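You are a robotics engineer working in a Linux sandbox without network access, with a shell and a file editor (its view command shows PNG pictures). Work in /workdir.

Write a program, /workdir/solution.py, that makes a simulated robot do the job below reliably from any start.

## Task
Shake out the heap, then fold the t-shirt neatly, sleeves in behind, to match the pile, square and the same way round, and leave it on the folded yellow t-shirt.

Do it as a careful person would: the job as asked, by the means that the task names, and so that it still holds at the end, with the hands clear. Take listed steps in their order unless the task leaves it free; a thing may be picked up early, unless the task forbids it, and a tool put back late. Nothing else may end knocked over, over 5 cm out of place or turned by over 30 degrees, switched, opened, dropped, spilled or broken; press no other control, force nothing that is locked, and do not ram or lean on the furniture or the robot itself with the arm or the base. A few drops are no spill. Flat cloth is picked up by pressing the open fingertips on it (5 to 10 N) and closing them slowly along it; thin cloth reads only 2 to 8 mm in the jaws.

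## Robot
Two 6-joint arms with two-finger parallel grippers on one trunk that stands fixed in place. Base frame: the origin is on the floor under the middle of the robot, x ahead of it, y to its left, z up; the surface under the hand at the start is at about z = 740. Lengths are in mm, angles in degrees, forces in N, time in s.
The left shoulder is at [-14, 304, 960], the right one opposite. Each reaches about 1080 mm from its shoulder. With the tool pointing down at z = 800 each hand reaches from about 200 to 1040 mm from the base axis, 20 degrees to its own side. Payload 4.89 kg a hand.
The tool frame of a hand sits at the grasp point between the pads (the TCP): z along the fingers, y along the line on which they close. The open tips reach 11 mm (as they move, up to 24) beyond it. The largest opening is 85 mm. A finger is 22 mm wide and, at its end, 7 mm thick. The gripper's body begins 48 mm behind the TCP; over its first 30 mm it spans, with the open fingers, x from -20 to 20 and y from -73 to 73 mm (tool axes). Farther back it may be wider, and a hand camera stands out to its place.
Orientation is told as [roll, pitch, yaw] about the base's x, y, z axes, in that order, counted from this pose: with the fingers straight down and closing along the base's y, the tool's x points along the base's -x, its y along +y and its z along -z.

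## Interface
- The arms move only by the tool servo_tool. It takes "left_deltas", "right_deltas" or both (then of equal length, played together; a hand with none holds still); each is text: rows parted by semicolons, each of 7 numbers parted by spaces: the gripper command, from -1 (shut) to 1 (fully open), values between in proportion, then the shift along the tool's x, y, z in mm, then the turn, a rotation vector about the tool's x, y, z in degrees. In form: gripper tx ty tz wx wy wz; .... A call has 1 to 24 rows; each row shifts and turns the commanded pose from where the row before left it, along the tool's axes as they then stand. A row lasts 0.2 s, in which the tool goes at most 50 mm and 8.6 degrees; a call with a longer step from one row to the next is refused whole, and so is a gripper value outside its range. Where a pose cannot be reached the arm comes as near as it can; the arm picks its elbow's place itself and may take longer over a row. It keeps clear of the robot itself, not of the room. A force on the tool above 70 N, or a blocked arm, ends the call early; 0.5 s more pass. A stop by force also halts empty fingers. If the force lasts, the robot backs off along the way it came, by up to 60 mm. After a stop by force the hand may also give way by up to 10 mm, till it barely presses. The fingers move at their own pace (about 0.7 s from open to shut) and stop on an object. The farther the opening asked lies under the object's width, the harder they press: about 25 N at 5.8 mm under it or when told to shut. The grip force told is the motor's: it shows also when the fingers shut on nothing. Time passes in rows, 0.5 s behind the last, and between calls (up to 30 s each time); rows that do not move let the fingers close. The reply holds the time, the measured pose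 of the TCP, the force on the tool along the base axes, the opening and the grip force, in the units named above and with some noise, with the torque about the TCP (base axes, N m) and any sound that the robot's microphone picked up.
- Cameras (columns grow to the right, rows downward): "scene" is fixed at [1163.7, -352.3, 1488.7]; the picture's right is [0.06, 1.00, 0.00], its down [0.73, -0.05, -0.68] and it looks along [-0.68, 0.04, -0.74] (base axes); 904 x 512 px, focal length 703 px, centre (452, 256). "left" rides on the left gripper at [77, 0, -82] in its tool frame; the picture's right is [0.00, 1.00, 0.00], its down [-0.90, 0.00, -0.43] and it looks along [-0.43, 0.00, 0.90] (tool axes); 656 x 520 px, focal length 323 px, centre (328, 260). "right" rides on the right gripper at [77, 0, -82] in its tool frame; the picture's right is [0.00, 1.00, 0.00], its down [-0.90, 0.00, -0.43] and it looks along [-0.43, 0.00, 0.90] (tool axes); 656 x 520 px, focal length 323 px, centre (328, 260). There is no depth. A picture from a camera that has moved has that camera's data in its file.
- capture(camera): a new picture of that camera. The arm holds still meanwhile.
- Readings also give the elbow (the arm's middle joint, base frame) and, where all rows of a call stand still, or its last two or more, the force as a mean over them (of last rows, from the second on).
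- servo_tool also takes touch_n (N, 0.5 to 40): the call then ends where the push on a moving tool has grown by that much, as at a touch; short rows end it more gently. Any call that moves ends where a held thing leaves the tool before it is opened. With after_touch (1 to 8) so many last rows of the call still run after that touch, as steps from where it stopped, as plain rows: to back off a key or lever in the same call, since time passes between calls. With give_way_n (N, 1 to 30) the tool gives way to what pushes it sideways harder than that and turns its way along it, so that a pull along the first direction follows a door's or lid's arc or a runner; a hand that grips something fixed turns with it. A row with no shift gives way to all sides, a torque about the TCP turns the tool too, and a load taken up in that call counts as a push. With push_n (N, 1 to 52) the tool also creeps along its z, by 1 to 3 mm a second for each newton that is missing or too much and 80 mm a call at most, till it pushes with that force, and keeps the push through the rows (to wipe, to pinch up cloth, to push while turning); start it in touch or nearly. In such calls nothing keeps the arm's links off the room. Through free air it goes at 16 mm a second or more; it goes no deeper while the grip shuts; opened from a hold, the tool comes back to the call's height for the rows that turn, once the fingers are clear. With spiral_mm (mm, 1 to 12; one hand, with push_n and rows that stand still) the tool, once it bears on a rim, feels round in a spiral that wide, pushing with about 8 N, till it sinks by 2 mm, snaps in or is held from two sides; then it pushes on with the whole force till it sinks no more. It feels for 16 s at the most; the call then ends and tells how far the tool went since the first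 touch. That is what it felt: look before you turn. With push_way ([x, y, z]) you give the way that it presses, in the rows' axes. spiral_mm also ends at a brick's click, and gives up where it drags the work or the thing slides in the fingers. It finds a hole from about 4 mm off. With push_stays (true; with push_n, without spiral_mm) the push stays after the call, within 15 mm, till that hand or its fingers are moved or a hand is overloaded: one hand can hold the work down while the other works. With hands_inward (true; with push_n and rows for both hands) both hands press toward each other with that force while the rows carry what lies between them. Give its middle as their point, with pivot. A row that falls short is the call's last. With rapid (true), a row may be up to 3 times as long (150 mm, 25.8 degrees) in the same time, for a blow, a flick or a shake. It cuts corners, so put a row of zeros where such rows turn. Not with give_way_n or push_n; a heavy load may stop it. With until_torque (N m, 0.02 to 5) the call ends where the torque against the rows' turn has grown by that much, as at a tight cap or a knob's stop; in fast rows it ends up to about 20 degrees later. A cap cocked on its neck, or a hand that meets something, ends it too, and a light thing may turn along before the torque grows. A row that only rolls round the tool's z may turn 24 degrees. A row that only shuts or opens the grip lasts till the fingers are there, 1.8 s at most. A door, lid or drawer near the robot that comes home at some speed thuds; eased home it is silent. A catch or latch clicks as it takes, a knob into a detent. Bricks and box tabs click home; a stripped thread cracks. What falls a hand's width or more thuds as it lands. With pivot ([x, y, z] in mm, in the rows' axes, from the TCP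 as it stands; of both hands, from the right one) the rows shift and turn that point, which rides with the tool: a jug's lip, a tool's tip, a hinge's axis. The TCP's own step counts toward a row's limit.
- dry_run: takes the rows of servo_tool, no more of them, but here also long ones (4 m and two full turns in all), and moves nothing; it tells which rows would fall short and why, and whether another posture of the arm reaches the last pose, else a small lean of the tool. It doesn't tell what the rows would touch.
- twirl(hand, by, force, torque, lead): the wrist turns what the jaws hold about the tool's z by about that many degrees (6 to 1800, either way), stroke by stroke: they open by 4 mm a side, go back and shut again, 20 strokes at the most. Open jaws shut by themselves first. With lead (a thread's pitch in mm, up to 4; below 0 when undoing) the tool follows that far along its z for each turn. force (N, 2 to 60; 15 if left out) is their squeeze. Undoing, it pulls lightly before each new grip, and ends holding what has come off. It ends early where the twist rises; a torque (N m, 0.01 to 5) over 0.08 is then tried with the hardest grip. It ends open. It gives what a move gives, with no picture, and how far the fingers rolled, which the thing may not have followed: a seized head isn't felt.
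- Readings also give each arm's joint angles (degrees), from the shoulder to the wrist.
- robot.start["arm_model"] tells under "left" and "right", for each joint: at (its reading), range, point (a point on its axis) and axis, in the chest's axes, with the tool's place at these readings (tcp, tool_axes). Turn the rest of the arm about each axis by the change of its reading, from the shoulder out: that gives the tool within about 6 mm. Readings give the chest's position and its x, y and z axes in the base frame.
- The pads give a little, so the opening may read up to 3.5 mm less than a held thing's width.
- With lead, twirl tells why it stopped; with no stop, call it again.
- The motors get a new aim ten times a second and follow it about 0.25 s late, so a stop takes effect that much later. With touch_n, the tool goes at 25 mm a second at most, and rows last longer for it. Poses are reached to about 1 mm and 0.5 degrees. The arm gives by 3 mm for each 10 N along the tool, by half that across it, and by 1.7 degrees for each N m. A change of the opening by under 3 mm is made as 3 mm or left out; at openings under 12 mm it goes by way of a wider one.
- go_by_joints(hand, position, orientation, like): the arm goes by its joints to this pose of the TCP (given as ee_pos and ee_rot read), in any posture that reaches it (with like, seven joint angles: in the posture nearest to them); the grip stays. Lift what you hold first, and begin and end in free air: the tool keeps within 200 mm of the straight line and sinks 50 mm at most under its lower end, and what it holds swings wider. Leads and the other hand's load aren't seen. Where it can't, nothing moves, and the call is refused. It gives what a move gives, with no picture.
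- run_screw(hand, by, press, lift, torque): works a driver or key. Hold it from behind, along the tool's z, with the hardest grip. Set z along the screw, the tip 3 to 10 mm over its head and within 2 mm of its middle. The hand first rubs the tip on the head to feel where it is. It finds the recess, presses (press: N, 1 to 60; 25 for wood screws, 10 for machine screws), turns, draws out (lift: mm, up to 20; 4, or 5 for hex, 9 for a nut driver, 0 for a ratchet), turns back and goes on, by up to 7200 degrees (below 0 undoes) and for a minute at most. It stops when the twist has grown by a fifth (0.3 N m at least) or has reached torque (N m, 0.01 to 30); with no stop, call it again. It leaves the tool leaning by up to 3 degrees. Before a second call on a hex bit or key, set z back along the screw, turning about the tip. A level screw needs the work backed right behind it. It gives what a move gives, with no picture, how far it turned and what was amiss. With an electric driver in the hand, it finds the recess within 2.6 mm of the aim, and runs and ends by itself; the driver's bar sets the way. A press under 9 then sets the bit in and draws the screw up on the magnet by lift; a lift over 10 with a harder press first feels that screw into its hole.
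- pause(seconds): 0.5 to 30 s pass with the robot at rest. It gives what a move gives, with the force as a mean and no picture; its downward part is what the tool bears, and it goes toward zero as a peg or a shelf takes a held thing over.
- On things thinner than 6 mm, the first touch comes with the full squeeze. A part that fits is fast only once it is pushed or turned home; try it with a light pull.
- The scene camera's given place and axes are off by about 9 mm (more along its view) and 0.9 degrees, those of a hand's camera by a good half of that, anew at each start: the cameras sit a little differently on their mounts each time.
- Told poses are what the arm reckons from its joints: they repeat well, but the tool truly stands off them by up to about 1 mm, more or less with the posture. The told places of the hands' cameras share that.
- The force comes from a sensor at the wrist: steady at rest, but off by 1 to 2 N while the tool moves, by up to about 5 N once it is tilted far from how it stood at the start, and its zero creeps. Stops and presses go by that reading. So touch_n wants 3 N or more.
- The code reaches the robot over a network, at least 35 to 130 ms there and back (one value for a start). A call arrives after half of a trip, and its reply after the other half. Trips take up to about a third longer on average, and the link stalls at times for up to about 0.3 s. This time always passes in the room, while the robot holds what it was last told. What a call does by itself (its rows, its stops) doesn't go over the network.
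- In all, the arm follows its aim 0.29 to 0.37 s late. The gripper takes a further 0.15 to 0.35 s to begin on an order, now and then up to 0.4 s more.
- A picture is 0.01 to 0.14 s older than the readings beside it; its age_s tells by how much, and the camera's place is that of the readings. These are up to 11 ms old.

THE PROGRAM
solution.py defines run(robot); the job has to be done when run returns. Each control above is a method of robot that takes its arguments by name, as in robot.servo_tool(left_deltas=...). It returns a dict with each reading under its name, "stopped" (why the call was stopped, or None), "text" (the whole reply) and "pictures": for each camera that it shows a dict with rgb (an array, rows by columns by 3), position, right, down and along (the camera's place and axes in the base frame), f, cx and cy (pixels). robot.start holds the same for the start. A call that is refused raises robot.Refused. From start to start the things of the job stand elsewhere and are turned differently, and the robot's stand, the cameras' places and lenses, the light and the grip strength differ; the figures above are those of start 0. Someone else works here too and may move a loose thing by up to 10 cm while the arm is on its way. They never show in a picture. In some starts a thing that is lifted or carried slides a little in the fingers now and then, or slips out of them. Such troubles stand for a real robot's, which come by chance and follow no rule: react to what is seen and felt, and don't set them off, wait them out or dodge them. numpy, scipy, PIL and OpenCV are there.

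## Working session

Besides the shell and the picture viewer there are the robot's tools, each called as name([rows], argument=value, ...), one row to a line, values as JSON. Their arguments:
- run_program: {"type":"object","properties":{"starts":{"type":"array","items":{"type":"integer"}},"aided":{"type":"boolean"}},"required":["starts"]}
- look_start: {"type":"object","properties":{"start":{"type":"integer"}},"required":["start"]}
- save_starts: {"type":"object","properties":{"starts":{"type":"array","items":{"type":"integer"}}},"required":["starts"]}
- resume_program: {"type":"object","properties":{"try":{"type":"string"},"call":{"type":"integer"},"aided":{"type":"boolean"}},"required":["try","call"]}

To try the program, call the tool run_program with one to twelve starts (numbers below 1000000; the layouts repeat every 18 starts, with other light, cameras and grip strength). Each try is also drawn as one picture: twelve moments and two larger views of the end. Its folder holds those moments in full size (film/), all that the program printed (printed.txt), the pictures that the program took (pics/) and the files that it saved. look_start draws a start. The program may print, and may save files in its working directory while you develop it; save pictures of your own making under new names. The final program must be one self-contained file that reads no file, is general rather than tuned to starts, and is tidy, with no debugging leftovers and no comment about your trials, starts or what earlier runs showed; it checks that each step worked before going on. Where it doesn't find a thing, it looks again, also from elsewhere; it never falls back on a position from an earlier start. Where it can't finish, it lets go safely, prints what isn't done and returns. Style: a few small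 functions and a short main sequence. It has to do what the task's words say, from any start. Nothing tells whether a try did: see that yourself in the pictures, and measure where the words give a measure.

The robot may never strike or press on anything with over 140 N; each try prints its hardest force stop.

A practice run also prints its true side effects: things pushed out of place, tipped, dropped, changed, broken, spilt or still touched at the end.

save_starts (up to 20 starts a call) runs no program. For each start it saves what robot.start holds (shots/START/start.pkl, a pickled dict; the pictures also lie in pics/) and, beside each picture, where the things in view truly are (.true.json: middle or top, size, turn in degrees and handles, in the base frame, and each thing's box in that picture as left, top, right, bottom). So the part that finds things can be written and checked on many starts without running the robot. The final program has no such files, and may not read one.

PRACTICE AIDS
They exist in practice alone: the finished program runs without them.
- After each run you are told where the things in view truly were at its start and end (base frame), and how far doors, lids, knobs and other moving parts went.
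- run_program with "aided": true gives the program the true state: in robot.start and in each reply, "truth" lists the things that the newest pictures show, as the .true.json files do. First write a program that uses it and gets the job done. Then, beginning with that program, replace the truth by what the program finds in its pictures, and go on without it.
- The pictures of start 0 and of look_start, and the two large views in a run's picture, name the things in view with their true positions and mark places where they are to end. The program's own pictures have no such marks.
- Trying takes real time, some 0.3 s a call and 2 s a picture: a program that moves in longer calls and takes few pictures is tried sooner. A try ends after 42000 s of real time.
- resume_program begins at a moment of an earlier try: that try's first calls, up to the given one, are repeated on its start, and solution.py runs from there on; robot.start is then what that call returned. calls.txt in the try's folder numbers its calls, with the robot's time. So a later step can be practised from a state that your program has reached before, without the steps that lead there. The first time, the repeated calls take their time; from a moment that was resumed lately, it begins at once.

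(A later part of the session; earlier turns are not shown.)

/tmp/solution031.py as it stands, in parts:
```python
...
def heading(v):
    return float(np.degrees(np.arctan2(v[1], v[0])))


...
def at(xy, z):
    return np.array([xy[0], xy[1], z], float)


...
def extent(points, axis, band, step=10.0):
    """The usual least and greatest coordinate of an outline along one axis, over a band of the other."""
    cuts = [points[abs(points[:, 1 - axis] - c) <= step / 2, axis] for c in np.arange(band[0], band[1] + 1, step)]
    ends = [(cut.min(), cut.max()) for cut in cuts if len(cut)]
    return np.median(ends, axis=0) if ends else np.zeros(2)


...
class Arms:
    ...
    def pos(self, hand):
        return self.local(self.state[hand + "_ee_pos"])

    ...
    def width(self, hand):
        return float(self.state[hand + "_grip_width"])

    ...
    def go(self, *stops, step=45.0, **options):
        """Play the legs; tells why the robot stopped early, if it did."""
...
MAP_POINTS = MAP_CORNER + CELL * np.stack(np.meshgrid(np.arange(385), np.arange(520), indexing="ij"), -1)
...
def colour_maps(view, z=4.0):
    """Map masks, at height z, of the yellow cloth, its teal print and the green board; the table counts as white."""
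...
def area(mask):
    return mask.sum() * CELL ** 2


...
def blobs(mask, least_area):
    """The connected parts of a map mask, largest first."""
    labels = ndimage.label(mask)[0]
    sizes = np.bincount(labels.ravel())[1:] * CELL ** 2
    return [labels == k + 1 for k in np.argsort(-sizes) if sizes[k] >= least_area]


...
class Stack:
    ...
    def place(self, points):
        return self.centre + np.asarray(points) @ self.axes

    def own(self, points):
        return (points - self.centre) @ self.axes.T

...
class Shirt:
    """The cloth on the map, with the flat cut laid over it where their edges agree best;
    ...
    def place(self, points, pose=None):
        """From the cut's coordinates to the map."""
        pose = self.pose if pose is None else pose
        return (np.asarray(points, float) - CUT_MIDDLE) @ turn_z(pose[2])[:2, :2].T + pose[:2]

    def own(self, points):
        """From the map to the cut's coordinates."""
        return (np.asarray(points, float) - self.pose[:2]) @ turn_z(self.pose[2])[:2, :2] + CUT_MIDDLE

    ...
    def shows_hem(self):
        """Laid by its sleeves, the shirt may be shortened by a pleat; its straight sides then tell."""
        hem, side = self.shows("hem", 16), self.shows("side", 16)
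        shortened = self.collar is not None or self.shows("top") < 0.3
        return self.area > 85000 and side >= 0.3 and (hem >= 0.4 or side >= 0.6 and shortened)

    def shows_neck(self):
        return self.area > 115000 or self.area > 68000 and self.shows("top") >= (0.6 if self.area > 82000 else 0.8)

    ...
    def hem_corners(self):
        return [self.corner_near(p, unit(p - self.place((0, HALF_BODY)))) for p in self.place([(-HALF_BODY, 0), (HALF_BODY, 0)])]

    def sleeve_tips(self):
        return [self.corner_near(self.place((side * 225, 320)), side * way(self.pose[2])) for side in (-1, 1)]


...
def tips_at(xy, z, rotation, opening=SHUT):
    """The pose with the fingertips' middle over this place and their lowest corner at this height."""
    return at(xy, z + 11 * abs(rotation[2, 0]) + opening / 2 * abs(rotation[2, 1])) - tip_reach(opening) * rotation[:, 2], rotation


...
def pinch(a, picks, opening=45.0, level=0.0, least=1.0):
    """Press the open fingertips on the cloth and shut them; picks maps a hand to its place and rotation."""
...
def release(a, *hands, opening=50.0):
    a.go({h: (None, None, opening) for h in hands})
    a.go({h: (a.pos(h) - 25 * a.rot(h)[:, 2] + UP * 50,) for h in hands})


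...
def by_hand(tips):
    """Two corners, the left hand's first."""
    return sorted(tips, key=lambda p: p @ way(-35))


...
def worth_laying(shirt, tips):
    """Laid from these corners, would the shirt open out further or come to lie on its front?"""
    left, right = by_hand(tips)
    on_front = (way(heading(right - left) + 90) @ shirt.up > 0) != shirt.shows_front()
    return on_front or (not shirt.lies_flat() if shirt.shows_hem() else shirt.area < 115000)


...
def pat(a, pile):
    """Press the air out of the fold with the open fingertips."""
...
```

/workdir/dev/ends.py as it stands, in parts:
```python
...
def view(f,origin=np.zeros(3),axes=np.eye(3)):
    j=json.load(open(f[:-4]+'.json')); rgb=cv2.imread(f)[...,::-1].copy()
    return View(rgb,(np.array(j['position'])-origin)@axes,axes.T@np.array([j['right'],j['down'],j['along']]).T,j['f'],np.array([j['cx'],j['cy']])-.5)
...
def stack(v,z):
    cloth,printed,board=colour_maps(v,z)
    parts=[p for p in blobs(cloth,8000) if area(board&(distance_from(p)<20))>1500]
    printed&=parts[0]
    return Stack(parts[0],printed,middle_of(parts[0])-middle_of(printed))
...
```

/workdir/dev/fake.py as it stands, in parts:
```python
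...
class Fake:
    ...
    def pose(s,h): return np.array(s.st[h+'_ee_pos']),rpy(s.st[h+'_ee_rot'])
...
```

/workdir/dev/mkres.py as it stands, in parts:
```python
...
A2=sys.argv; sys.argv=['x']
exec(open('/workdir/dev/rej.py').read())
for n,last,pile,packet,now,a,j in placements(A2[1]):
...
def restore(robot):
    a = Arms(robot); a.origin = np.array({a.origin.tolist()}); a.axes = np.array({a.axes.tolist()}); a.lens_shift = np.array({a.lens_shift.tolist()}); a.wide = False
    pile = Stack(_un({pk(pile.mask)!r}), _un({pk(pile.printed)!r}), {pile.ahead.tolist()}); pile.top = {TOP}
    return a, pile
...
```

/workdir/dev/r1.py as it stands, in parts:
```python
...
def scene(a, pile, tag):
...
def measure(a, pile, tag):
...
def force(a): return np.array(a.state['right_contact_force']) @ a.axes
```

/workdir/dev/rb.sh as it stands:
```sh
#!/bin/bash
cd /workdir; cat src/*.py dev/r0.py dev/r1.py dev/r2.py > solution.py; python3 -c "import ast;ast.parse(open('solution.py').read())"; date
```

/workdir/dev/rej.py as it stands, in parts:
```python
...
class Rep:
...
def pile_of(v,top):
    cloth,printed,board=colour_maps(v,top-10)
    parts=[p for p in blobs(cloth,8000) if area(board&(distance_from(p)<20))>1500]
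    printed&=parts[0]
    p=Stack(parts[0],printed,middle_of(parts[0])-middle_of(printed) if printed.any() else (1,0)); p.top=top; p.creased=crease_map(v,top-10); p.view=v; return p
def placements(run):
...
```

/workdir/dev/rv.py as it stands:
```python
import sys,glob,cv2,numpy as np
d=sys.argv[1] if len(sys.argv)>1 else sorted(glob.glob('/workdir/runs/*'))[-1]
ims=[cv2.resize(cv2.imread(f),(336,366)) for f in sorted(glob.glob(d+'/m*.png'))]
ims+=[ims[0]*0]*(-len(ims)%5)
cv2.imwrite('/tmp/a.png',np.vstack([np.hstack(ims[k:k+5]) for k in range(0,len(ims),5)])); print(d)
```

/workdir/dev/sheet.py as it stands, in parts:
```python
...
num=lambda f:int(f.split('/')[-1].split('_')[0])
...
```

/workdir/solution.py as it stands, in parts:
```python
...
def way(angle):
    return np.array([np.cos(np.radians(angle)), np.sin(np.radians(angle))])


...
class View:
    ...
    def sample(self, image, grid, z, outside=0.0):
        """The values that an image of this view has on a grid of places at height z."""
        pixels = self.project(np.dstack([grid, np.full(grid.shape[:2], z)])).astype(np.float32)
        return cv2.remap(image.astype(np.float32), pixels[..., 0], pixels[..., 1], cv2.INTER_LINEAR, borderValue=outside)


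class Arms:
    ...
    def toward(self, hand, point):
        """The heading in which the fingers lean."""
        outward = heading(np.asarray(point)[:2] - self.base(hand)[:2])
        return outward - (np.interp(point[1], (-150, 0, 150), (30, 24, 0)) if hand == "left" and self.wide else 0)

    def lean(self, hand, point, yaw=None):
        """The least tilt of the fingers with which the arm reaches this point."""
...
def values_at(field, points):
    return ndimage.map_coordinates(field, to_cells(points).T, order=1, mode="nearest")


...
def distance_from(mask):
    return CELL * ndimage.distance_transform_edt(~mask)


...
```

View /tmp/a.png

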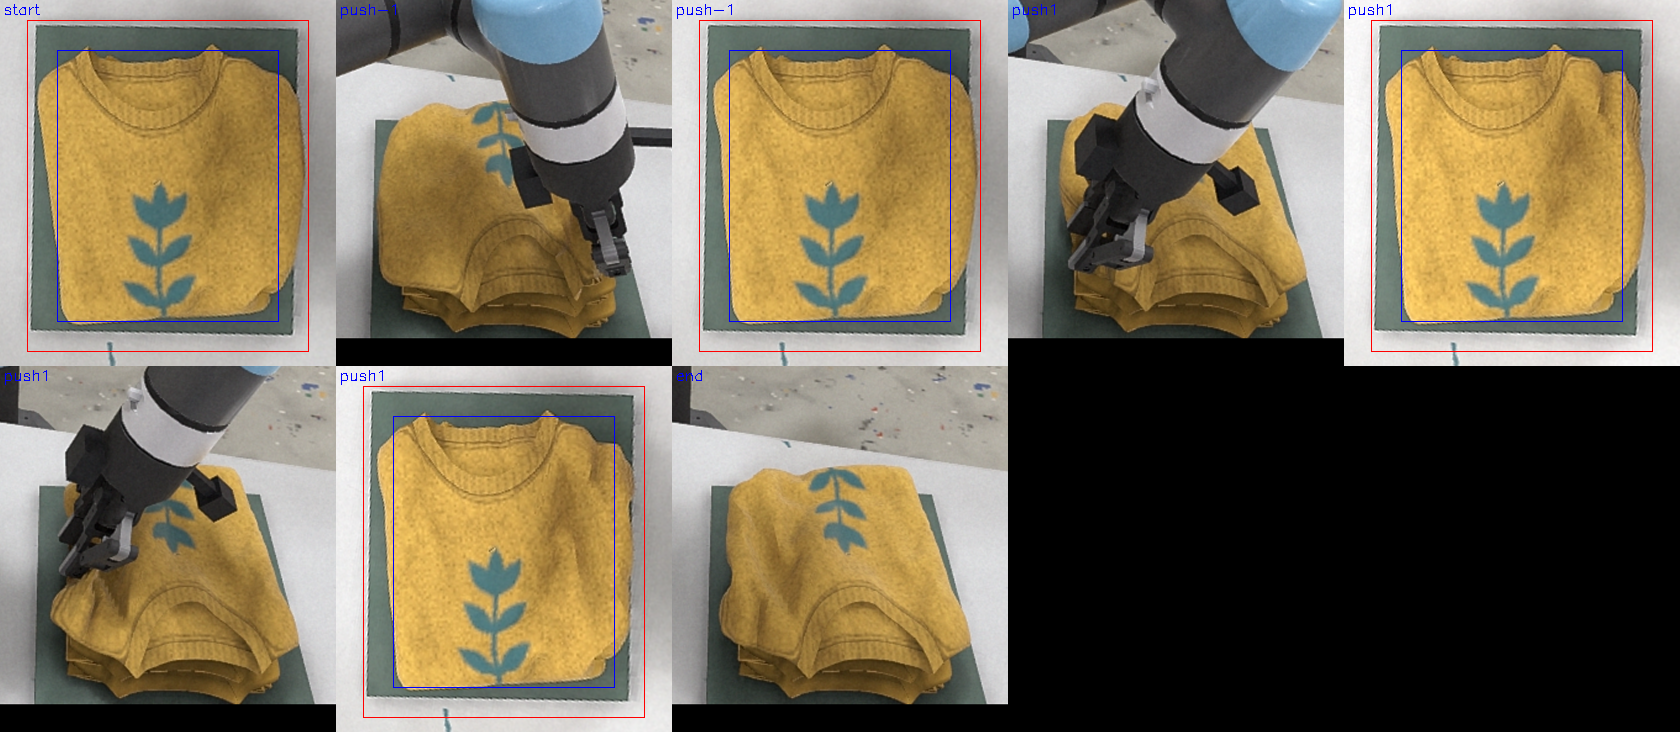

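```bash
cd /workdir; cp dev/r2.py dev/r2_rake.py; cat > dev/r2.py <<'EOF'
def relay(a, pile, now, tag, by, lift):
    u, v = pile.own(now.collar); e = pile.own(now.place(now.edge)); v = extent(e, 1, (u - 10, u + 10))[1] - 10
    yaw = heading(pile.ahead); spot = pile.place((u, v))
    rotation = a.pose('right', at(spot, pile.top + 40 + lift), yaw)[1]
    pinch(a, {'right': (spot, rotation)}, 30, pile.top + 6, 0.6)
    print('pinch', u, v, 'lean', np.degrees(np.arccos(-rotation[2, 2])).round(), a.width('right'), force(a), a.pos('right'))
    def stop(du, dv, z): return {'right': tips_at(pile.place((u + du, v + dv)), pile.top + z, rotation)}
    print(a.go(stop(0, -4, lift), stop(by, -4, lift), step=15), force(a))
    scene(a, pile, tag)
    a.go(stop(by, 0, 12), step=15)
    release(a, 'right', opening=36)
def run(robot):
    a, pile = restore(robot); pile.top = 50
    now = measure(a, pile, 'start')
    for by, lift in ((15, 50), (0, 80)):
        relay(a, pile, now, 'lift', by, lift); now = measure(a, pile, 'relaid'); scene(a, pile, 'end')
EOF
dev/rb.sh;  python3 dev/fake.py 1 | grep '!!\|pinch '
```

```text
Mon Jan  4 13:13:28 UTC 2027
pinch 0.0 113.79412798102574 lean 6.0 3.0 [0. 0. 0.] [320.5 378.8  75. ]
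pinch 0.0 114.13152501705844 lean 6.0 3.0 [0. 0. 0.] [320.8 378.9  75. ]
```

resume_program(try="031_start55", call=176, aided=true)

```text
start 55: the program ran to its end; ended at 346 s after 24 calls; force stops 0; side effects: none; picture: runs/038_start55/film.png
truly, at the start (base frame, mm): yellow pile top [831.0, -301.0, 791.0], turned -126.0 degrees; yellow printed t-shirt middle [572.0, -533.0, 770.0], its own corners (two of the hem, then the upper outer ends) [[627.0, -577.0, 742.0], [584.0, -543.0, 741.0], [618.0, -435.0, 741.0], [561.0, -629.0, 741.0]], the middle of its top edge [529.0, -453.0, 744.0], 20% lying open
truly, at the end (base frame, mm): yellow pile top [830.0, -300.0, 791.0], turned -126.0 degrees; yellow printed t-shirt middle [826.0, -314.0, 804.0], its own corners (two of the hem, then the upper outer ends) [[905.0, -361.0, 813.0], [885.0, -366.0, 802.0], [827.0, -339.0, 812.0], [843.0, -367.0, 817.0]], the middle of its top edge [913.0, -372.0, 815.0], 26% lying open; folded yellow t-shirt middle [823.0, -301.0, 780.0], turned -125.0 degrees; folded yellow t-shirt middle [840.0, -301.0, 759.0], turned -127.0 degrees; stock board middle [831.0, -301.0, 744.0], turned -126.0 degrees
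start      t=314 wall=2 more [28.  2.] LRFC [16. 21.  1.  5.] out 5 turn 3.7 collar [-18.  -4.] crease 0.0 W [-89  89] [-93 108] [-99 111] [-106  110] [-107  104]
pinch -17.890509507732087 92.83727952777612 lean 4.0 5.2 [0.  2.5 5.4] [297.2 393.7  79.6]
None [ 0.4 -0.1 -0.3]
      PILE [-4.5  2.8] -126.0
      TRUE hem [[-3, 92, 55], [14, 89, 12]] slv [[23, 14, 15], [33, 41, 27]] neck [[-3, 97, 59]] corners [[-85, -95, 23], [92, -79, 17], [106, 80, -10], [-73, 98, 10]] thick 63
relaid     t=330 wall=198 more [19.  5.] LRFC [ 2. 21. -3.  8.] out 4 turn -1.2 collar [ 4. -0.] crease 20.0 W [-92  88] [-91 106] [-93 112] [-94 111] [-92 105]
      PILE [-4.5  2.8] -126.0
      TRUE hem [[0, 95, 21], [18, 88, 9]] slv [[23, 14, 15], [37, 43, 24]] neck [[3, 105, 23]] corners [[-86, -96, 22], [92, -80, 16], [102, 90, -4], [-80, 103, 6]] thick 38
pinch 3.5954919230227516 99.94173339407386 lean 4.0 4.8 [0.2 1.1 4.4] [307.8 374.7  79.1]
None [-0.1 -0.1  0. ]
      PILE [-4.5  2.8] -126.0
      TRUE hem [[4, 93, 87], [6, 82, 69]] slv [[32, 16, 48], [37, 44, 62]] neck [[3, 101, 92]] corners [[-86, -72, 19], [68, -93, 18], [95, 90, 3], [-32, 111, 17]] thick 97
relaid     t=346 wall=314 more [16.  9.] LRFC [ 1. 20. -3. 14.] out 4 turn -2.1 collar [12. 11.] crease 144.0 W [-83  86] [-90 104] [-89 111] [-89 111] [-89 106]
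      PILE [-4.5  2.8] -126.0
      TRUE hem [[3, 99, 23], [18, 86, 12]] slv [[29, 22, 22], [43, 52, 27]] neck [[7, 112, 25]] corners [[-87, -75, 19], [91, -75, 16], [103, 95, -11], [-61, 122, 8]] thick 50
```

```bash
cd /workdir; python3 dev/rv.py
```

```text
/workdir/runs/038_start55
```

View /tmp/a.png

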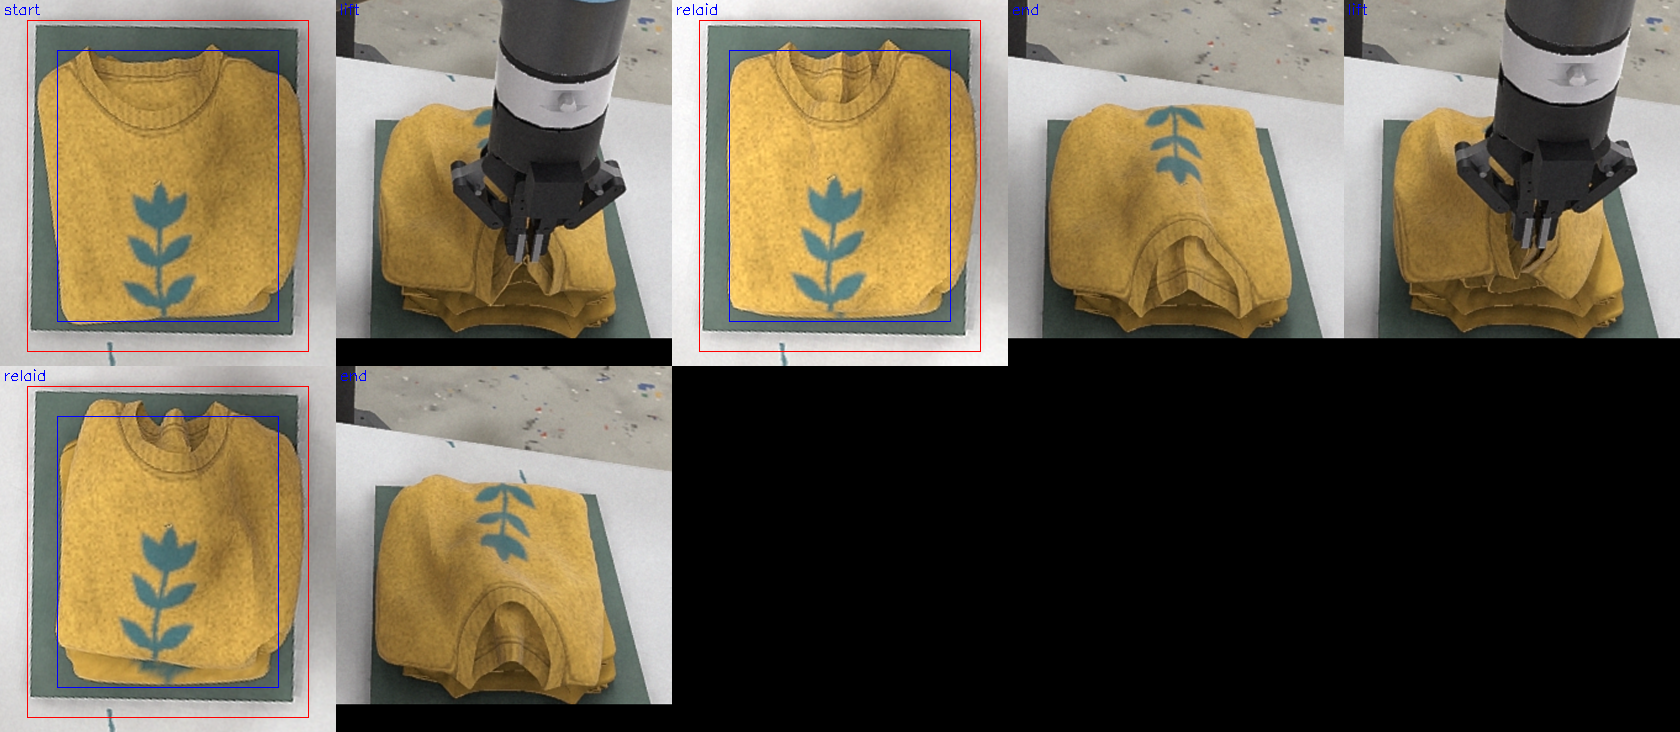

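```bash
cd /workdir; cat > dev/r2.py <<'EOF'
def relay(a, pile, now, tag, shifts, lift):
    u, v = pile.own(now.collar); e = pile.own(now.place(now.edge)); v = extent(e, 1, (u - 10, u + 10))[1] - 10
    yaw = heading(pile.ahead); spot = pile.place((u, v))
    rotation = a.pose('right', at(spot, pile.top + 40 + lift), yaw)[1]
    pinch(a, {'right': (spot, rotation)}, 26, pile.top + 6, 0.6)
    print('pinch', u, v, 'lean', np.degrees(np.arccos(-rotation[2, 2])).round(), a.width('right'), force(a), a.pos('right'))
    def stop(du, dv, z): return {'right': tips_at(pile.place((u + du, v + dv)), pile.top + z, rotation)}
    print(a.go(*[stop(d, -3, lift) for d in (0, *shifts)], stop(shifts[-1], 0, 8), step=15), force(a))
    release(a, 'right', opening=50)
def run(robot):
    a, pile = restore(robot); pile.top = 50
    now = measure(a, pile, 'start')
    relay(a, pile, now, 'lift', (-10, 14, 9), 40); now = measure(a, pile, 'relaid'); scene(a, pile, 'end')
    pat(a, pile); now = measure(a, pile, 'patted'); scene(a, pile, 'end')
EOF
dev/rb.sh
```

```text
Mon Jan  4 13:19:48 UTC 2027
```

resume_program(try="031_start55", call=176, aided=true)

```text
start 55: the program ran to its end; ended at 357 s after 26 calls; force stops 0; side effects: none; picture: runs/039_start55/film.png
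truly, at the start (base frame, mm): yellow pile top [831.0, -301.0, 791.0], turned -126.0 degrees; yellow printed t-shirt middle [572.0, -533.0, 770.0], its own corners (two of the hem, then the upper outer ends) [[627.0, -577.0, 742.0], [584.0, -543.0, 741.0], [618.0, -435.0, 741.0], [561.0, -629.0, 741.0]], the middle of its top edge [529.0, -453.0, 744.0], 20% lying open
truly, at the end (base frame, mm): yellow pile top [830.0, -300.0, 791.0], turned -126.0 degrees; yellow printed t-shirt middle [819.0, -303.0, 802.0], its own corners (two of the hem, then the upper outer ends) [[909.0, -349.0, 797.0], [887.0, -372.0, 804.0], [822.0, -330.0, 805.0], [839.0, -355.0, 813.0]], the middle of its top edge [913.0, -354.0, 799.0], 29% lying open; folded yellow t-shirt middle [824.0, -301.0, 780.0], turned -125.0 degrees; folded yellow t-shirt middle [840.0, -301.0, 759.0], turned -127.0 degrees; stock board middle [831.0, -301.0, 744.0], turned -126.0 degrees
start      t=314 wall=2 more [28.  2.] LRFC [16. 21.  1.  5.] out 5 turn 3.7 collar [-18.  -4.] crease 0.0 W [-89  89] [-93 108] [-99 111] [-106  110] [-107  104]
pinch -17.890509507732087 92.83727952777612 lean 4.0 3.2 [0.4 0.5 4.8] [297.7 392.7  80. ]
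None [-0.4 -0.2  2.6]
relaid     t=333 wall=166 more [24.  2.] LRFC [10. 19. -3.  7.] out 4 turn 1.3 collar [-10.  -0.] crease 0.0 W [-92  88] [-94 106] [-98 111] [-102  111] [-101  105]
      PILE [-4.5  2.8] -126.0
      TRUE hem [[-8, 95, 7], [22, 91, 14]] slv [[25, 13, 15], [35, 42, 23]] neck [[-7, 102, 8]] corners [[-84, -102, 23], [92, -79, 16], [99, 91, -2], [-91, 96, 11]] thick 34
patted     t=357 wall=324 more [26.  1.] LRFC [11. 20. -4.  7.] out 4 turn 1.9 collar [-10.  -2.] crease 0.0 W [-92  89] [-94 106] [-99 112] [-103  110] [-101  105]
      PILE [-4.5  2.8] -126.0
      TRUE hem [[-9, 96, 7], [22, 91, 14]] slv [[25, 13, 15], [36, 41, 23]] neck [[-7, 102, 9]] corners [[-83, -103, 22], [93, -80, 16], [100, 91, -2], [-92, 96, 9]] thick 34
```

```bash
cd /workdir; python3 dev/rv.py
```

```text
/workdir/runs/039_start55
```

View /tmp/a.png

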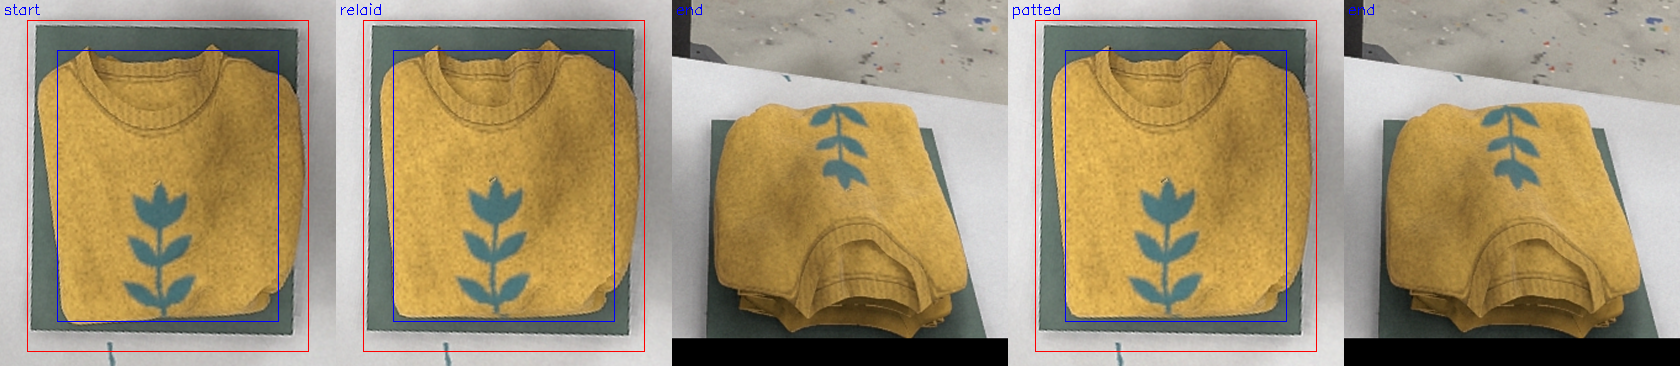

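```bash
cd /workdir; cat > dev/r2.py <<'EOF'
def relay(a, pile, now, tag, by, lift):
    u, v = pile.own(now.collar); e = pile.own(now.place(now.edge)); v = extent(e, 1, (u - 10, u + 10))[1] - 10
    yaw = heading(pile.ahead); spot = pile.place((u, v))
    rotation = a.pose('right', at(spot, pile.top + 40 + lift), yaw)[1]
    pinch(a, {'right': (spot, rotation)}, 30, pile.top + 6, 0.6)
    print('pinch', u, v, 'lean', np.degrees(np.arccos(-rotation[2, 2])).round(), a.width('right'), force(a), a.pos('right'))
    def stop(du, dv, z): return {'right': tips_at(pile.place((u + du, v + dv)), pile.top + z, rotation)}
    print(a.go(stop(0, -4, lift), stop(by, -4, lift), stop(by, -1, 10), step=15), force(a))
    release(a, 'right', opening=36)
def run(robot):
    a, pile = restore(robot); pile.top = 50
    now = measure(a, pile, 'start')
    for by, lift in ((-15, 50), (22, 50)):
        relay(a, pile, now, 'lift', by, lift); now = measure(a, pile, 'relaid'); scene(a, pile, 'end')
EOF
dev/rb.sh
```

```text
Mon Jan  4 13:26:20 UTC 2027
```

resume_program(try="031_start55", call=176, aided=true)

```text
start 55: the program ran to its end; ended at 344 s after 20 calls; force stops 0; side effects: none; picture: runs/040_start55/film.png
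truly, at the start (base frame, mm): yellow pile top [831.0, -301.0, 791.0], turned -126.0 degrees; yellow printed t-shirt middle [572.0, -533.0, 770.0], its own corners (two of the hem, then the upper outer ends) [[627.0, -577.0, 742.0], [584.0, -543.0, 741.0], [618.0, -435.0, 741.0], [561.0, -629.0, 741.0]], the middle of its top edge [529.0, -453.0, 744.0], 20% lying open
truly, at the end (base frame, mm): yellow pile top [830.0, -300.0, 791.0], turned -126.0 degrees; yellow printed t-shirt middle [821.0, -305.0, 804.0], its own corners (two of the hem, then the upper outer ends) [[906.0, -355.0, 810.0], [885.0, -371.0, 798.0], [823.0, -331.0, 806.0], [847.0, -350.0, 812.0]], the middle of its top edge [913.0, -360.0, 812.0], 28% lying open; folded yellow t-shirt middle [823.0, -301.0, 780.0], turned -125.0 degrees; folded yellow t-shirt middle [840.0, -301.0, 759.0], turned -127.0 degrees; stock board middle [831.0, -301.0, 744.0], turned -126.0 degrees
start      t=314 wall=2 more [28.  2.] LRFC [16. 21.  1.  5.] out 5 turn 3.7 collar [-18.  -4.] crease 0.0 W [-89  89] [-93 108] [-99 111] [-106  110] [-107  104]
pinch -17.890509507732087 92.83727952777612 lean 4.0 5.2 [-0.   2.3  4.7] [297.5 393.6  79.6]
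None [ 0.8 -0.2  2.2]
relaid     t=329 wall=214 more [29.  5.] LRFC [18. 17. -2.  6.] out 6 turn 2.7 collar [-30.  -1.] crease 240.0 W [-90  88] [-96 102] [-103  106] [-109  109] [-107  104]
      PILE [-4.5  2.8] -126.0
      TRUE hem [[-26, 94, 16], [15, 89, 10]] slv [[23, 14, 15], [21, 47, 22]] neck [[-23, 100, 19]] corners [[-82, -105, 22], [85, -83, 5], [103, 85, 2], [-105, 89, -2]] thick 39
pinch -29.6859123667011 97.11734735406071 lean 6.0 4.8 [0.2 1.3 3.8] [298.6 406.2  79.2]
None [0.1 0.2 1.6]
relaid     t=344 wall=338 more [18.  2.] LRFC [ 4. 18. -3.  7.] out 2 turn -1.0 collar [   0. -113.] crease 460.0 W [-92  88] [-93 105] [-95 110] [-96 110] [-93 106]
      PILE [-4.5  2.8] -126.0
      TRUE hem [[-3, 97, 20], [23, 88, 8]] slv [[25, 15, 16], [27, 45, 22]] neck [[-2, 105, 22]] corners [[-86, -95, 22], [85, -83, 4], [107, 85, -6], [-82, 104, 5]] thick 45
```

```bash
cd /workdir; python3 dev/rv.py
```

```text
/workdir/runs/040_start55
```

View /tmp/a.png

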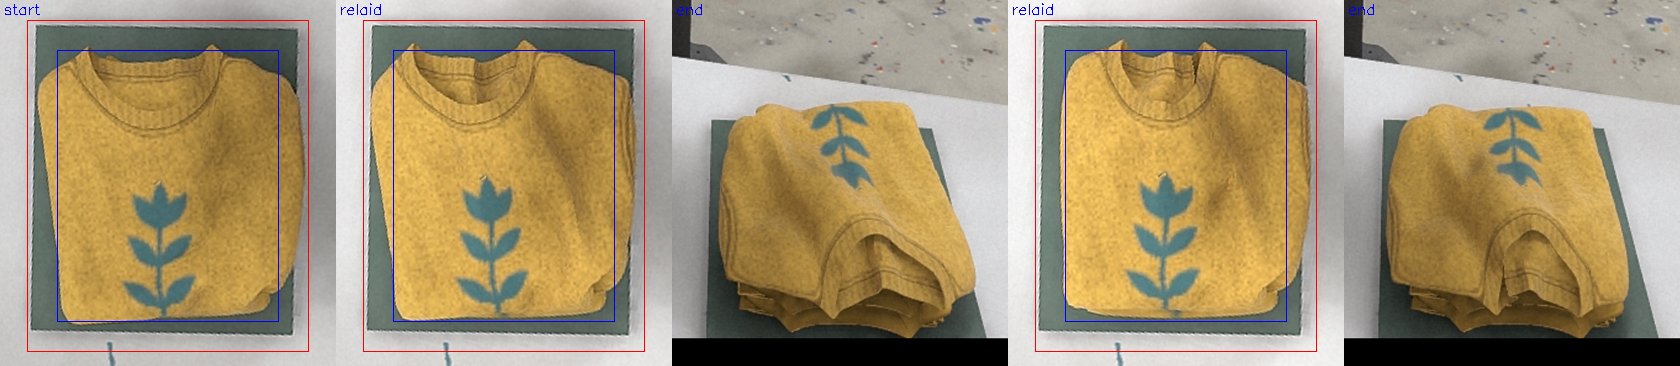

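```bash
cd /workdir; cat > dev/t32.py <<'EOF'
import sys; sys.argv=['x']
exec(open('/workdir/dev/rej.py').read())
def score(self,view,z,ru=55,rv=55,w=15):
        grid = self.place(np.stack(np.mgrid[-130:131, -110:111], -1) + (0, self.size[1] / 2))
        inner = values_at(distance_from(~self.mask), grid.reshape(-1, 2)).reshape(grid.shape[:2]) > 7
        du, dv = np.gradient(cv2.GaussianBlur(view.sample(np.log(view.rgb[..., 0] + 5.0), grid, z), (0, 0), 1.2))
        seams = inner * (du + 1j * dv) ** 2 / (du ** 2 + dv ** 2 + 0.02 ** 2)
        spokes = np.add.outer(np.arange(-70, 71)*rv/ru, 1j * np.arange(-70, 71))
        ring = np.exp(2j * np.angle(spokes.real*rv/ru+1j*spokes.imag)) * ((abs(abs(spokes) - rv) < w) & (spokes.imag < -10))
        match = signal.correlate(seams, ring, "same").real / abs(ring).sum()
        return grid.reshape(-1, 2)[match.argmax()], match.max()
n,last,pile,packet,now,a,j=placements('runs/031_start55')[0]
def rep(tag,now,pile):
    print(tag,*['%s %.2f |'%((pile.own(c)-(0,pile.size[1]/2)).round(),s) for c,s in (score(now,now.view,58,ru) for ru in (55,50,45))])
for r in (38,39,40):
    for f in sorted(glob.glob('runs/0%d_start55/pics/*_right.png'%r),key=num):
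        if num(f)<210: continue
        v=a.v(f)
        if v.origin[2]>440: rep(f[5:8]+f[-14:],pile_of(v,68),pile)
for run in ('runs/031_start51','runs/031_start58','runs/031_start52','runs/031_start49','runs/030_start46'):
    for n,last,pile,packet,now,a,j in placements(run): rep(run[-2:]+' %d'%n,now,pile)
EOF
python3 dev/t32.py; ls runs/038_start55/pics | tail; cat > /tmp/t.py <<'EOF'
exec(open('solution.py').read()); exec(open('dev/r0.py').read())
class R: start={'chest position':[0,0,960]}
a,pile=restore(R)
for c,h in (((210,361),10),((245,395),-23),((240,412),-12),((225,388),22),((236,398),22),((180,405),0),((223,400),6)):
    print(c,h,[int(a.lean('right',at(c+95*way(h),z),h)) for z in (75,120)],a.toward('right',c+95*way(h))-h)
EOF
python3 /tmp/t.py
```

```text
038/212_right.png [-19.  -6.] 0.21 | [-15.  -5.] 0.22 | [-13.  -9.] 0.20 |
038/214_right.png [-18.  -4.] 0.21 | [-15.  -4.] 0.22 | [-13.  -9.] 0.20 |
038/224_right.png [ 4. -0.] 0.19 | [-1.  2.] 0.22 | [-3.  2.] 0.25 |
038/235_right.png [12. 11.] 0.17 | [ 9. 13.] 0.20 | [ 6. 13.] 0.25 |
039/212_right.png [-19.  -6.] 0.21 | [-15.  -5.] 0.22 | [-13.  -9.] 0.20 |
039/214_right.png [-18.  -4.] 0.21 | [-15.  -4.] 0.22 | [-13.  -9.] 0.20 |
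039/223_right.png [-10.  -0.] 0.22 | [-12.  -0.] 0.26 | [-11.  -2.] 0.25 |
039/239_right.png [-10.  -2.] 0.22 | [-13.  -2.] 0.24 | [-11.  -4.] 0.24 |
040/212_right.png [-19.  -6.] 0.21 | [-15.  -5.] 0.22 | [-13.  -9.] 0.20 |
040/214_right.png [-18.  -4.] 0.21 | [-15.  -4.] 0.22 | [-13.  -9.] 0.20 |
040/222_right.png [-30.  -1.] 0.22 | [-29.  -1.] 0.25 | [-27.  -0.] 0.26 |
040/231_right.png [-6.  2.] 0.13 | [-9.  2.] 0.17 | [-12.   2.] 0.21 |
51 294 [20. -1.] 0.21 | [19. -1.] 0.22 | [20. -4.] 0.20 |
51 470 [11.  5.] 0.21 | [11.  2.] 0.23 | [13.  0.] 0.21 |
51 635 [18. 11.] 0.22 | [16.  9.] 0.24 | [18.  8.] 0.21 |
58 266 [14.  0.] 0.21 | [15. -1.] 0.22 | [15. -3.] 0.19 |
52 221 [-24.  -2.] 0.23 | [-25.  -2.] 0.26 | [-26.  -5.] 0.26 |
52 639 [-9. -4.] 0.22 | [-10.  -4.] 0.24 | [-8. -4.] 0.24 |
52 1010 [-9. -5.] 0.25 | [-10.  -6.] 0.27 | [ -9. -11.] 0.27 |
49 303 [20.  1.] 0.25 | [20. -1.] 0.27 | [21. -3.] 0.25 |
46 358 [18.  4.] 0.22 | [16.  3.] 0.22 | [21.  1.] 0.19 |
46 638 [21. -3.] 0.22 | [20. -4.] 0.23 | [23. -5.] 0.20 |
46 880 [-1.  1.] 0.20 | [-3.  1.] 0.21 | [-5. -1.] 0.20 |
224_right.json
224_right.png
225_scene.json
225_scene.png
230_scene.json
230_scene.png
235_right.json
235_right.png
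236_scene.json
236_scene.png
(210, 361) 10 [0, 0] 38.729860488610825
(245, 395) -23 [0, 2] 69.39514325260421
(240, 412) -12 [6, 8] 59.92275294221823
(225, 388) 22 [8, 10] 28.23158957451681
(236, 398) 22 [12, 14] 28.100797172101636
(180, 405) 0 [0, 2] 51.40548986626728
(223, 400) 6 [6, 8] 43.4420407073555
```

```bash
cd /workdir; cat > dev/t33.py <<'EOF'
import sys; A3=sys.argv; sys.argv=['x']
exec(open('/workdir/dev/rej.py').read())
def handover(spot):
    y = np.clip(spot[1] - 0.3 * max(spot[0] - 100, 0), -120, 150)
    return np.array([np.interp(y, (-120, 150), (50, 135)), y])
ims=[]
for run in A3[1:]:
    a=Rep(run); fs=[f for f in a.fs[6:] if view(f,a.origin,a.axes).origin[2]>540]
    def sh(f):
        cloth,printed,_=colour_maps(a.v(f)); p=blobs(cloth&(MAP_POINTS[...,1]<245),3000)
        return p[0] if p else None,printed
    for f,g in zip(fs,fs[1:]):
        m,pr=sh(f)
        if m is None or area(m)<68000: continue
        s=Shirt(m,pr,m,None)
        tips = s.hem_corners() if s.shows_hem() else s.sleeve_tips() if s.shows_neck() else None
        if not tips or not worth_laying(s,tips): continue
        tip=by_hand(tips)[0]; goal=handover(tip); L=np.linalg.norm(tip-goal)
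        if tip[0]<goal[0]+40: continue
        ins=(values_at(s.depth,np.linspace(tip,goal,50))<-10).mean()*L
        m2,_=sh(g)
        print(run[-2:],num(f),'HEM' if s.shows_hem() else 'NECK','A%.0f'%(s.area/1000),tip,'len %.0f inside %.0f'%(L,ins),'minx',s.edge[:,0].min(),'->',None if m2 is None else (MAP_POINTS[m2][:,0].min(),area(m2)//1000,area(m2&(MAP_POINTS[...,0]<10))),flush=True)
EOF
(python3 dev/t33.py runs/030_start* > /tmp/o1.txt & python3 dev/t33.py runs/031_start* > /tmp/o2.txt; wait); cat /tmp/o1.txt /tmp/o2.txt | sed 's/np.float64//g' | awk '{for(i=1;i<=NF;i++) if($i=="inside") print $(i+1), $0}' | sort -n
```

```text
0 38 205 NECK A90 [ 104. -100.] len 48 inside 0 minx 98.0 -> ((48.0), (92.0), (0.0))
0 41 146 NECK A85 [112. -96.] len 56 inside 0 minx 112.0 -> ((44.0), (82.0), (0.0))
0 43 146 NECK A82 [104. -92.] len 46 inside 0 minx 82.0 -> ((50.0), (79.0), (0.0))
0 43 390 NECK A90 [ 132. -124.] len 82 inside 0 minx 132.0 -> ((38.0), (90.0), (0.0))
0 43 452 NECK A83 [126. -84.] len 68 inside 0 minx 126.0 -> ((48.0), (81.0), (0.0))
0 45 147 NECK A75 [112. -54.] len 43 inside 0 minx 78.0 -> ((60.0), (92.0), (0.0))
0 45 539 NECK A83 [130. -84.] len 72 inside 0 minx 130.0 -> ((128.0), (83.0), (0.0))
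0 45 543 NECK A84 [128. -82.] len 69 inside 0 minx 128.0 -> ((48.0), (82.0), (0.0))
0 45 794 NECK A89 [120. -98.] len 65 inside 0 minx 120.0 -> ((46.0), (87.0), (0.0))
0 47 92 NECK A79 [124. -46.] len 53 inside 0 minx 124.0 -> ((54.0), (77.0), (0.0))
0 48 1085 NECK A93 [ 108. -116.] len 58 inside 0 minx 108.0 -> ((42.0), (96.0), (0.0))
0 48 638 NECK A84 [114. -96.] len 58 inside 0 minx 110.0 -> ((50.0), (79.0), (0.0))
0 48 850 HEM A99 [ 296. -268.] len 287 inside 0 minx 48.0 -> ((-14.0), (140.0), (616.0))
0 48 888 NECK A86 [110. -66.] len 44 inside 0 minx 110.0 -> ((58.0), (82.0), (0.0))
0 49 157 NECK A95 [120. -88.] len 62 inside 0 minx 120.0 -> ((54.0), (99.0), (0.0))
0 49 182 HEM A98 [ 100. -108.] len 46 inside 0 minx 96.0 -> ((38.0), (96.0), (0.0))
0 50 102 HEM A104 [ 278. -258.] len 267 inside 0 minx 34.0 -> ((6.0), (139.0), (56.0))
0 50 92 HEM A107 [ 104. -114.] len 53 inside 0 minx 94.0 -> ((34.0), (103.0), (0.0))
0 52 403 NECK A90 [ 112. -114.] len 61 inside 0 minx 88.0 -> ((36.0), (100.0), (0.0))
0 52 465 NECK A85 [106. -82.] len 45 inside 0 minx 106.0 -> ((42.0), (81.0), (0.0))
0 52 869 NECK A87 [110. -78.] len 48 inside 0 minx 110.0 -> ((110.0), (87.0), (0.0))
0 52 873 NECK A87 [110. -80.] len 48 inside 0 minx 110.0 -> ((42.0), (91.0), (0.0))
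0 53 163 NECK A102 [ 128. -106.] len 77 inside 0 minx 128.0 -> ((40.0), (103.0), (0.0))
0 54 101 HEM A99 [ 288. -262.] len 277 inside 0 minx 48.0 -> ((56.0), (135.0), (0.0))
0 54 92 HEM A102 [116. -98.] len 61 inside 0 minx 116.0 -> ((48.0), (99.0), (0.0))
0 55 458 NECK A91 [ 102. -122.] len 52 inside 0 minx 82.0 -> ((44.0), (94.0), (0.0))
0 55 922 NECK A83 [106. -94.] len 48 inside 0 minx 82.0 -> ((54.0), (85.0), (0.0))
0 55 982 NECK A83 [112. -76.] len 49 inside 0 minx 112.0 -> ((60.0), (80.0), (0.0))
0 56 333 NECK A89 [  94. -118.] len 43 inside 0 minx 80.0 -> ((48.0), (87.0), (0.0))
0 59 382 NECK A88 [114. -78.] len 52 inside 0 minx 68.0 -> ((4.0), (97.0), (72.0))
0 59 566 NECK A93 [ 118. -108.] len 66 inside 0 minx 110.0 -> ((44.0), (93.0), (0.0))
0 59 90 HEM A105 [ 124. -126.] len 74 inside 0 minx 118.0 -> ((28.0), (101.0), (0.0))
44 55 680 HEM A135 [  90. -228.] len 115 inside 44 minx -2.0 -> ((54.0), (37.0), (0.0))
```

```bash
cd /workdir; cat > /tmp/t.py <<'EOF'
src=open('dev/t32.py').read().split("n,last,pile")[0]
exec(src)
import pickle
R=[]
for run in sorted(glob.glob('runs/03[01]_start*')):
    for n,last,pile,packet,now,a,j in placements(run):
        r=[np.r_[pile.own(c)-(0,pile.size[1]/2),s] for c,s in (score(now,now.view,55,x,x) for x in (55,50))]
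        q=[np.r_[pile.own(c)-(0,pile.size[1]/2),s] for c,s in (score(pile,pile.view,47,x,x) for x in (55,50))]
        e=pile.own(now.place(now.edge))
        R.append(np.r_[r[0],r[1],q[0],q[1]]); print(run[-2:],n,r[0].round(2),r[1].round(2),'sh',extent(e,0,(60,80)).round(),'ptp',round(np.ptp(e[:,0])-pile.size[0]),round((np.ptp(now.edge,axis=0)-np.ptp(pile.edge,axis=0))[0]))
R=np.array(R); print(R.mean(0).round(2),R.std(0).round(2),R.min(0).round(2),sep='\n')
EOF
python3 /tmp/t.py
```

```text
36 256 [31.41 -6.45  0.26] [ 32.16 -12.48   0.27] sh [-97. 119.] ptp 34 31
36 537 [-1.34 10.89  0.22] [1.54 6.8  0.23] sh [-106.  118.] ptp 42 39
36 833 [-10.98   2.22   0.23] [-7.97 -1.77  0.24] sh [-103.  107.] ptp 29 26
37 265 [-9.27 -2.48  0.23] [-5.3  -6.51  0.23] sh [-93.  96.] ptp 11 8
38 411 [1.51 7.96 0.23] [3.49 4.95 0.25] sh [-97. 108.] ptp 26 20
39 211 [-0.86 -1.75  0.24] [-3.   -6.69  0.25] sh [-98. 104.] ptp 20 16
40 394 [2.74 5.81 0.21] [2.54 0.82 0.21] sh [-95. 108.] ptp 21 17
41 293 [-9.85  5.53  0.22] [-6.92  2.46  0.23] sh [-106.  107.] ptp 31 27
41 488 [-12.27   5.43   0.19] [-14.29  -0.56   0.2 ] sh [-103.  103.] ptp 24 21
42 211 [-11.26  11.18   0.24] [-13.95   6.01   0.25] sh [-107.   93.] ptp 20 14
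43 293 [19.56 -4.88  0.22] [21.55 -9.89  0.23] sh [-90. 110.] ptp 30 26
43 583 [-35.12   5.82   0.24] [-31.87   2.02   0.25] sh [-108.   90.] ptp 18 11
43 747 [-19.66   3.17   0.21] [-22.39  -1.02   0.21] sh [-106.   89.] ptp 13 8
44 195 [-37.91   4.26   0.22] [-35.63   0.42   0.23] sh [-110.   88.] ptp 17 11
44 408 [5.02 6.65 0.23] [6.97 2.62 0.25] sh [-91.  96.] ptp 6 2
45 277 [2.93 9.74 0.24] [1.71 4.79 0.25] sh [-93. 109.] ptp 32 26
45 682 [28.18 -2.56  0.18] [26.93 -6.49  0.17] sh [-90. 109.] ptp 16 12
45 923 [-0.39  3.47  0.22] [-2.34 -0.56  0.23] sh [-96.  98.] ptp 12 7
46 358 [18.39  3.97  0.22] [ 1.635e+01 -1.000e-02  2.100e-01] sh [-106.  114.] ptp 37 34
46 638 [21.97 -2.69  0.22] [19.85 -7.64  0.22] sh [-107.  115.] ptp 41 37
46 880 [-0.97  1.12  0.2 ] [-2.98 -2.88  0.2 ] sh [-101.  104.] ptp 24 20
47 244 [6.69 4.21 0.22] [ 5.38 -0.72  0.22] sh [-93. 110.] ptp 22 17
48 373 [-29.77  -0.71   0.22] [-27.51  -4.57   0.22] sh [-113.   93.] ptp 24 22
48 539 [7.14 5.54 0.23] [9.12 1.53 0.24] sh [-103.  110.] ptp 31 27
48 776 [-6.31  4.96  0.26] [-9.17  0.86  0.27] sh [-111.  102.] ptp 33 30
48 1024 [7.45 3.05 0.23] [ 5.66 -2.03  0.23] sh [-111.  102.] ptp 30 27
48 1221 [-31.77   0.48   0.22] [-28.45  -3.26   0.23] sh [-110.   88.] ptp 17 14
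49 303 [19.57  0.61  0.25] [20.35 -3.44  0.25] sh [-94. 111.] ptp 25 19
50 229 [-37.16   2.57   0.22] [-38.86  -1.56   0.23] sh [-107.   86.] ptp 13 7
50 436 [1.1  0.89 0.24] [ 5.12 -2.08  0.24] sh [-102.   97.] ptp 16 12
51 294 [20.21 -0.53  0.21] [17.98 -5.43  0.21] sh [-91. 110.] ptp 33 30
51 470 [10.5   5.19  0.21] [10.5   0.19  0.22] sh [-105.  112.] ptp 33 30
51 635 [16.95 11.29  0.22] [15.58  6.38  0.23] sh [-89. 112.] ptp 18 17
52 221 [-24.03  -0.9    0.23] [-25.89  -5.96   0.25] sh [-106.   98.] ptp 20 16
52 639 [-10.32  -2.72   0.22] [-10.68  -8.79   0.22] sh [-116.   88.] ptp 22 16
52 1010 [-8.82 -4.13  0.25] [-9.87 -9.11  0.26] sh [-97.  99.] ptp 13 8
53 301 [-14.8    4.7    0.23] [-17.37  -0.53   0.24] sh [-107.   93.] ptp 20 17
54 219 [-21.82   1.33   0.21] [-16.82   1.52   0.21] sh [-108.   96.] ptp 20 16
55 210 [-19.34  -4.65   0.21] [-16.04  -9.46   0.22] sh [-108.  109.] ptp 38 31
55 381 [-7.45 12.95  0.21] [-7.33  6.95  0.21] sh [-108.  102.] ptp 28 25
55 589 [-10.05  12.67   0.21] [-13.1    7.7    0.22] sh [-106.  106.] ptp 30 25
55 1115 [-22.13   3.06   0.23] [-19.09  -0.91   0.24] sh [-110.  106.] ptp 34 29
55 1293 [-0.83  3.11  0.24] [-2.1  -2.84  0.25] sh [-92. 116.] ptp 28 21
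56 239 [31.36 -2.88  0.25] [28.3  -3.67  0.25] sh [-94. 112.] ptp 27 21
56 466 [-4.97  9.77  0.25] [-0.98  6.76  0.28] sh [-95.  99.] ptp 12 9
57 238 [-1.27 -0.87  0.24] [ 0.94 -4.76  0.25] sh [-108.  104.] ptp 36 30
57 461 [-5.27  1.18  0.24] [-8.39 -3.75  0.24] sh [-96.  98.] ptp 10 5
58 266 [14.19  0.43  0.21] [12.83 -5.5   0.21] sh [-93. 111.] ptp 20 16
59 513 [-8.3   2.81  0.2 ] [-9.49 -2.15  0.22] sh [-102.  113.] ptp 35 32
[ -3.01   2.85   0.22  -2.92  -1.52   0.23  -3.47 -10.29   0.26  -2.33
 -15.98   0.27]
[1.730e+01 4.740e+00 2.000e-02 1.676e+01 4.850e+00 2.000e-02 5.000e-01
 7.000e-01 1.000e-02 4.700e-01 6.800e-01 1.000e-02]
[-37.91  -6.45   0.18 -38.86 -12.48   0.17  -4.   -11.     0.23  -3.
 -17.     0.24]
```

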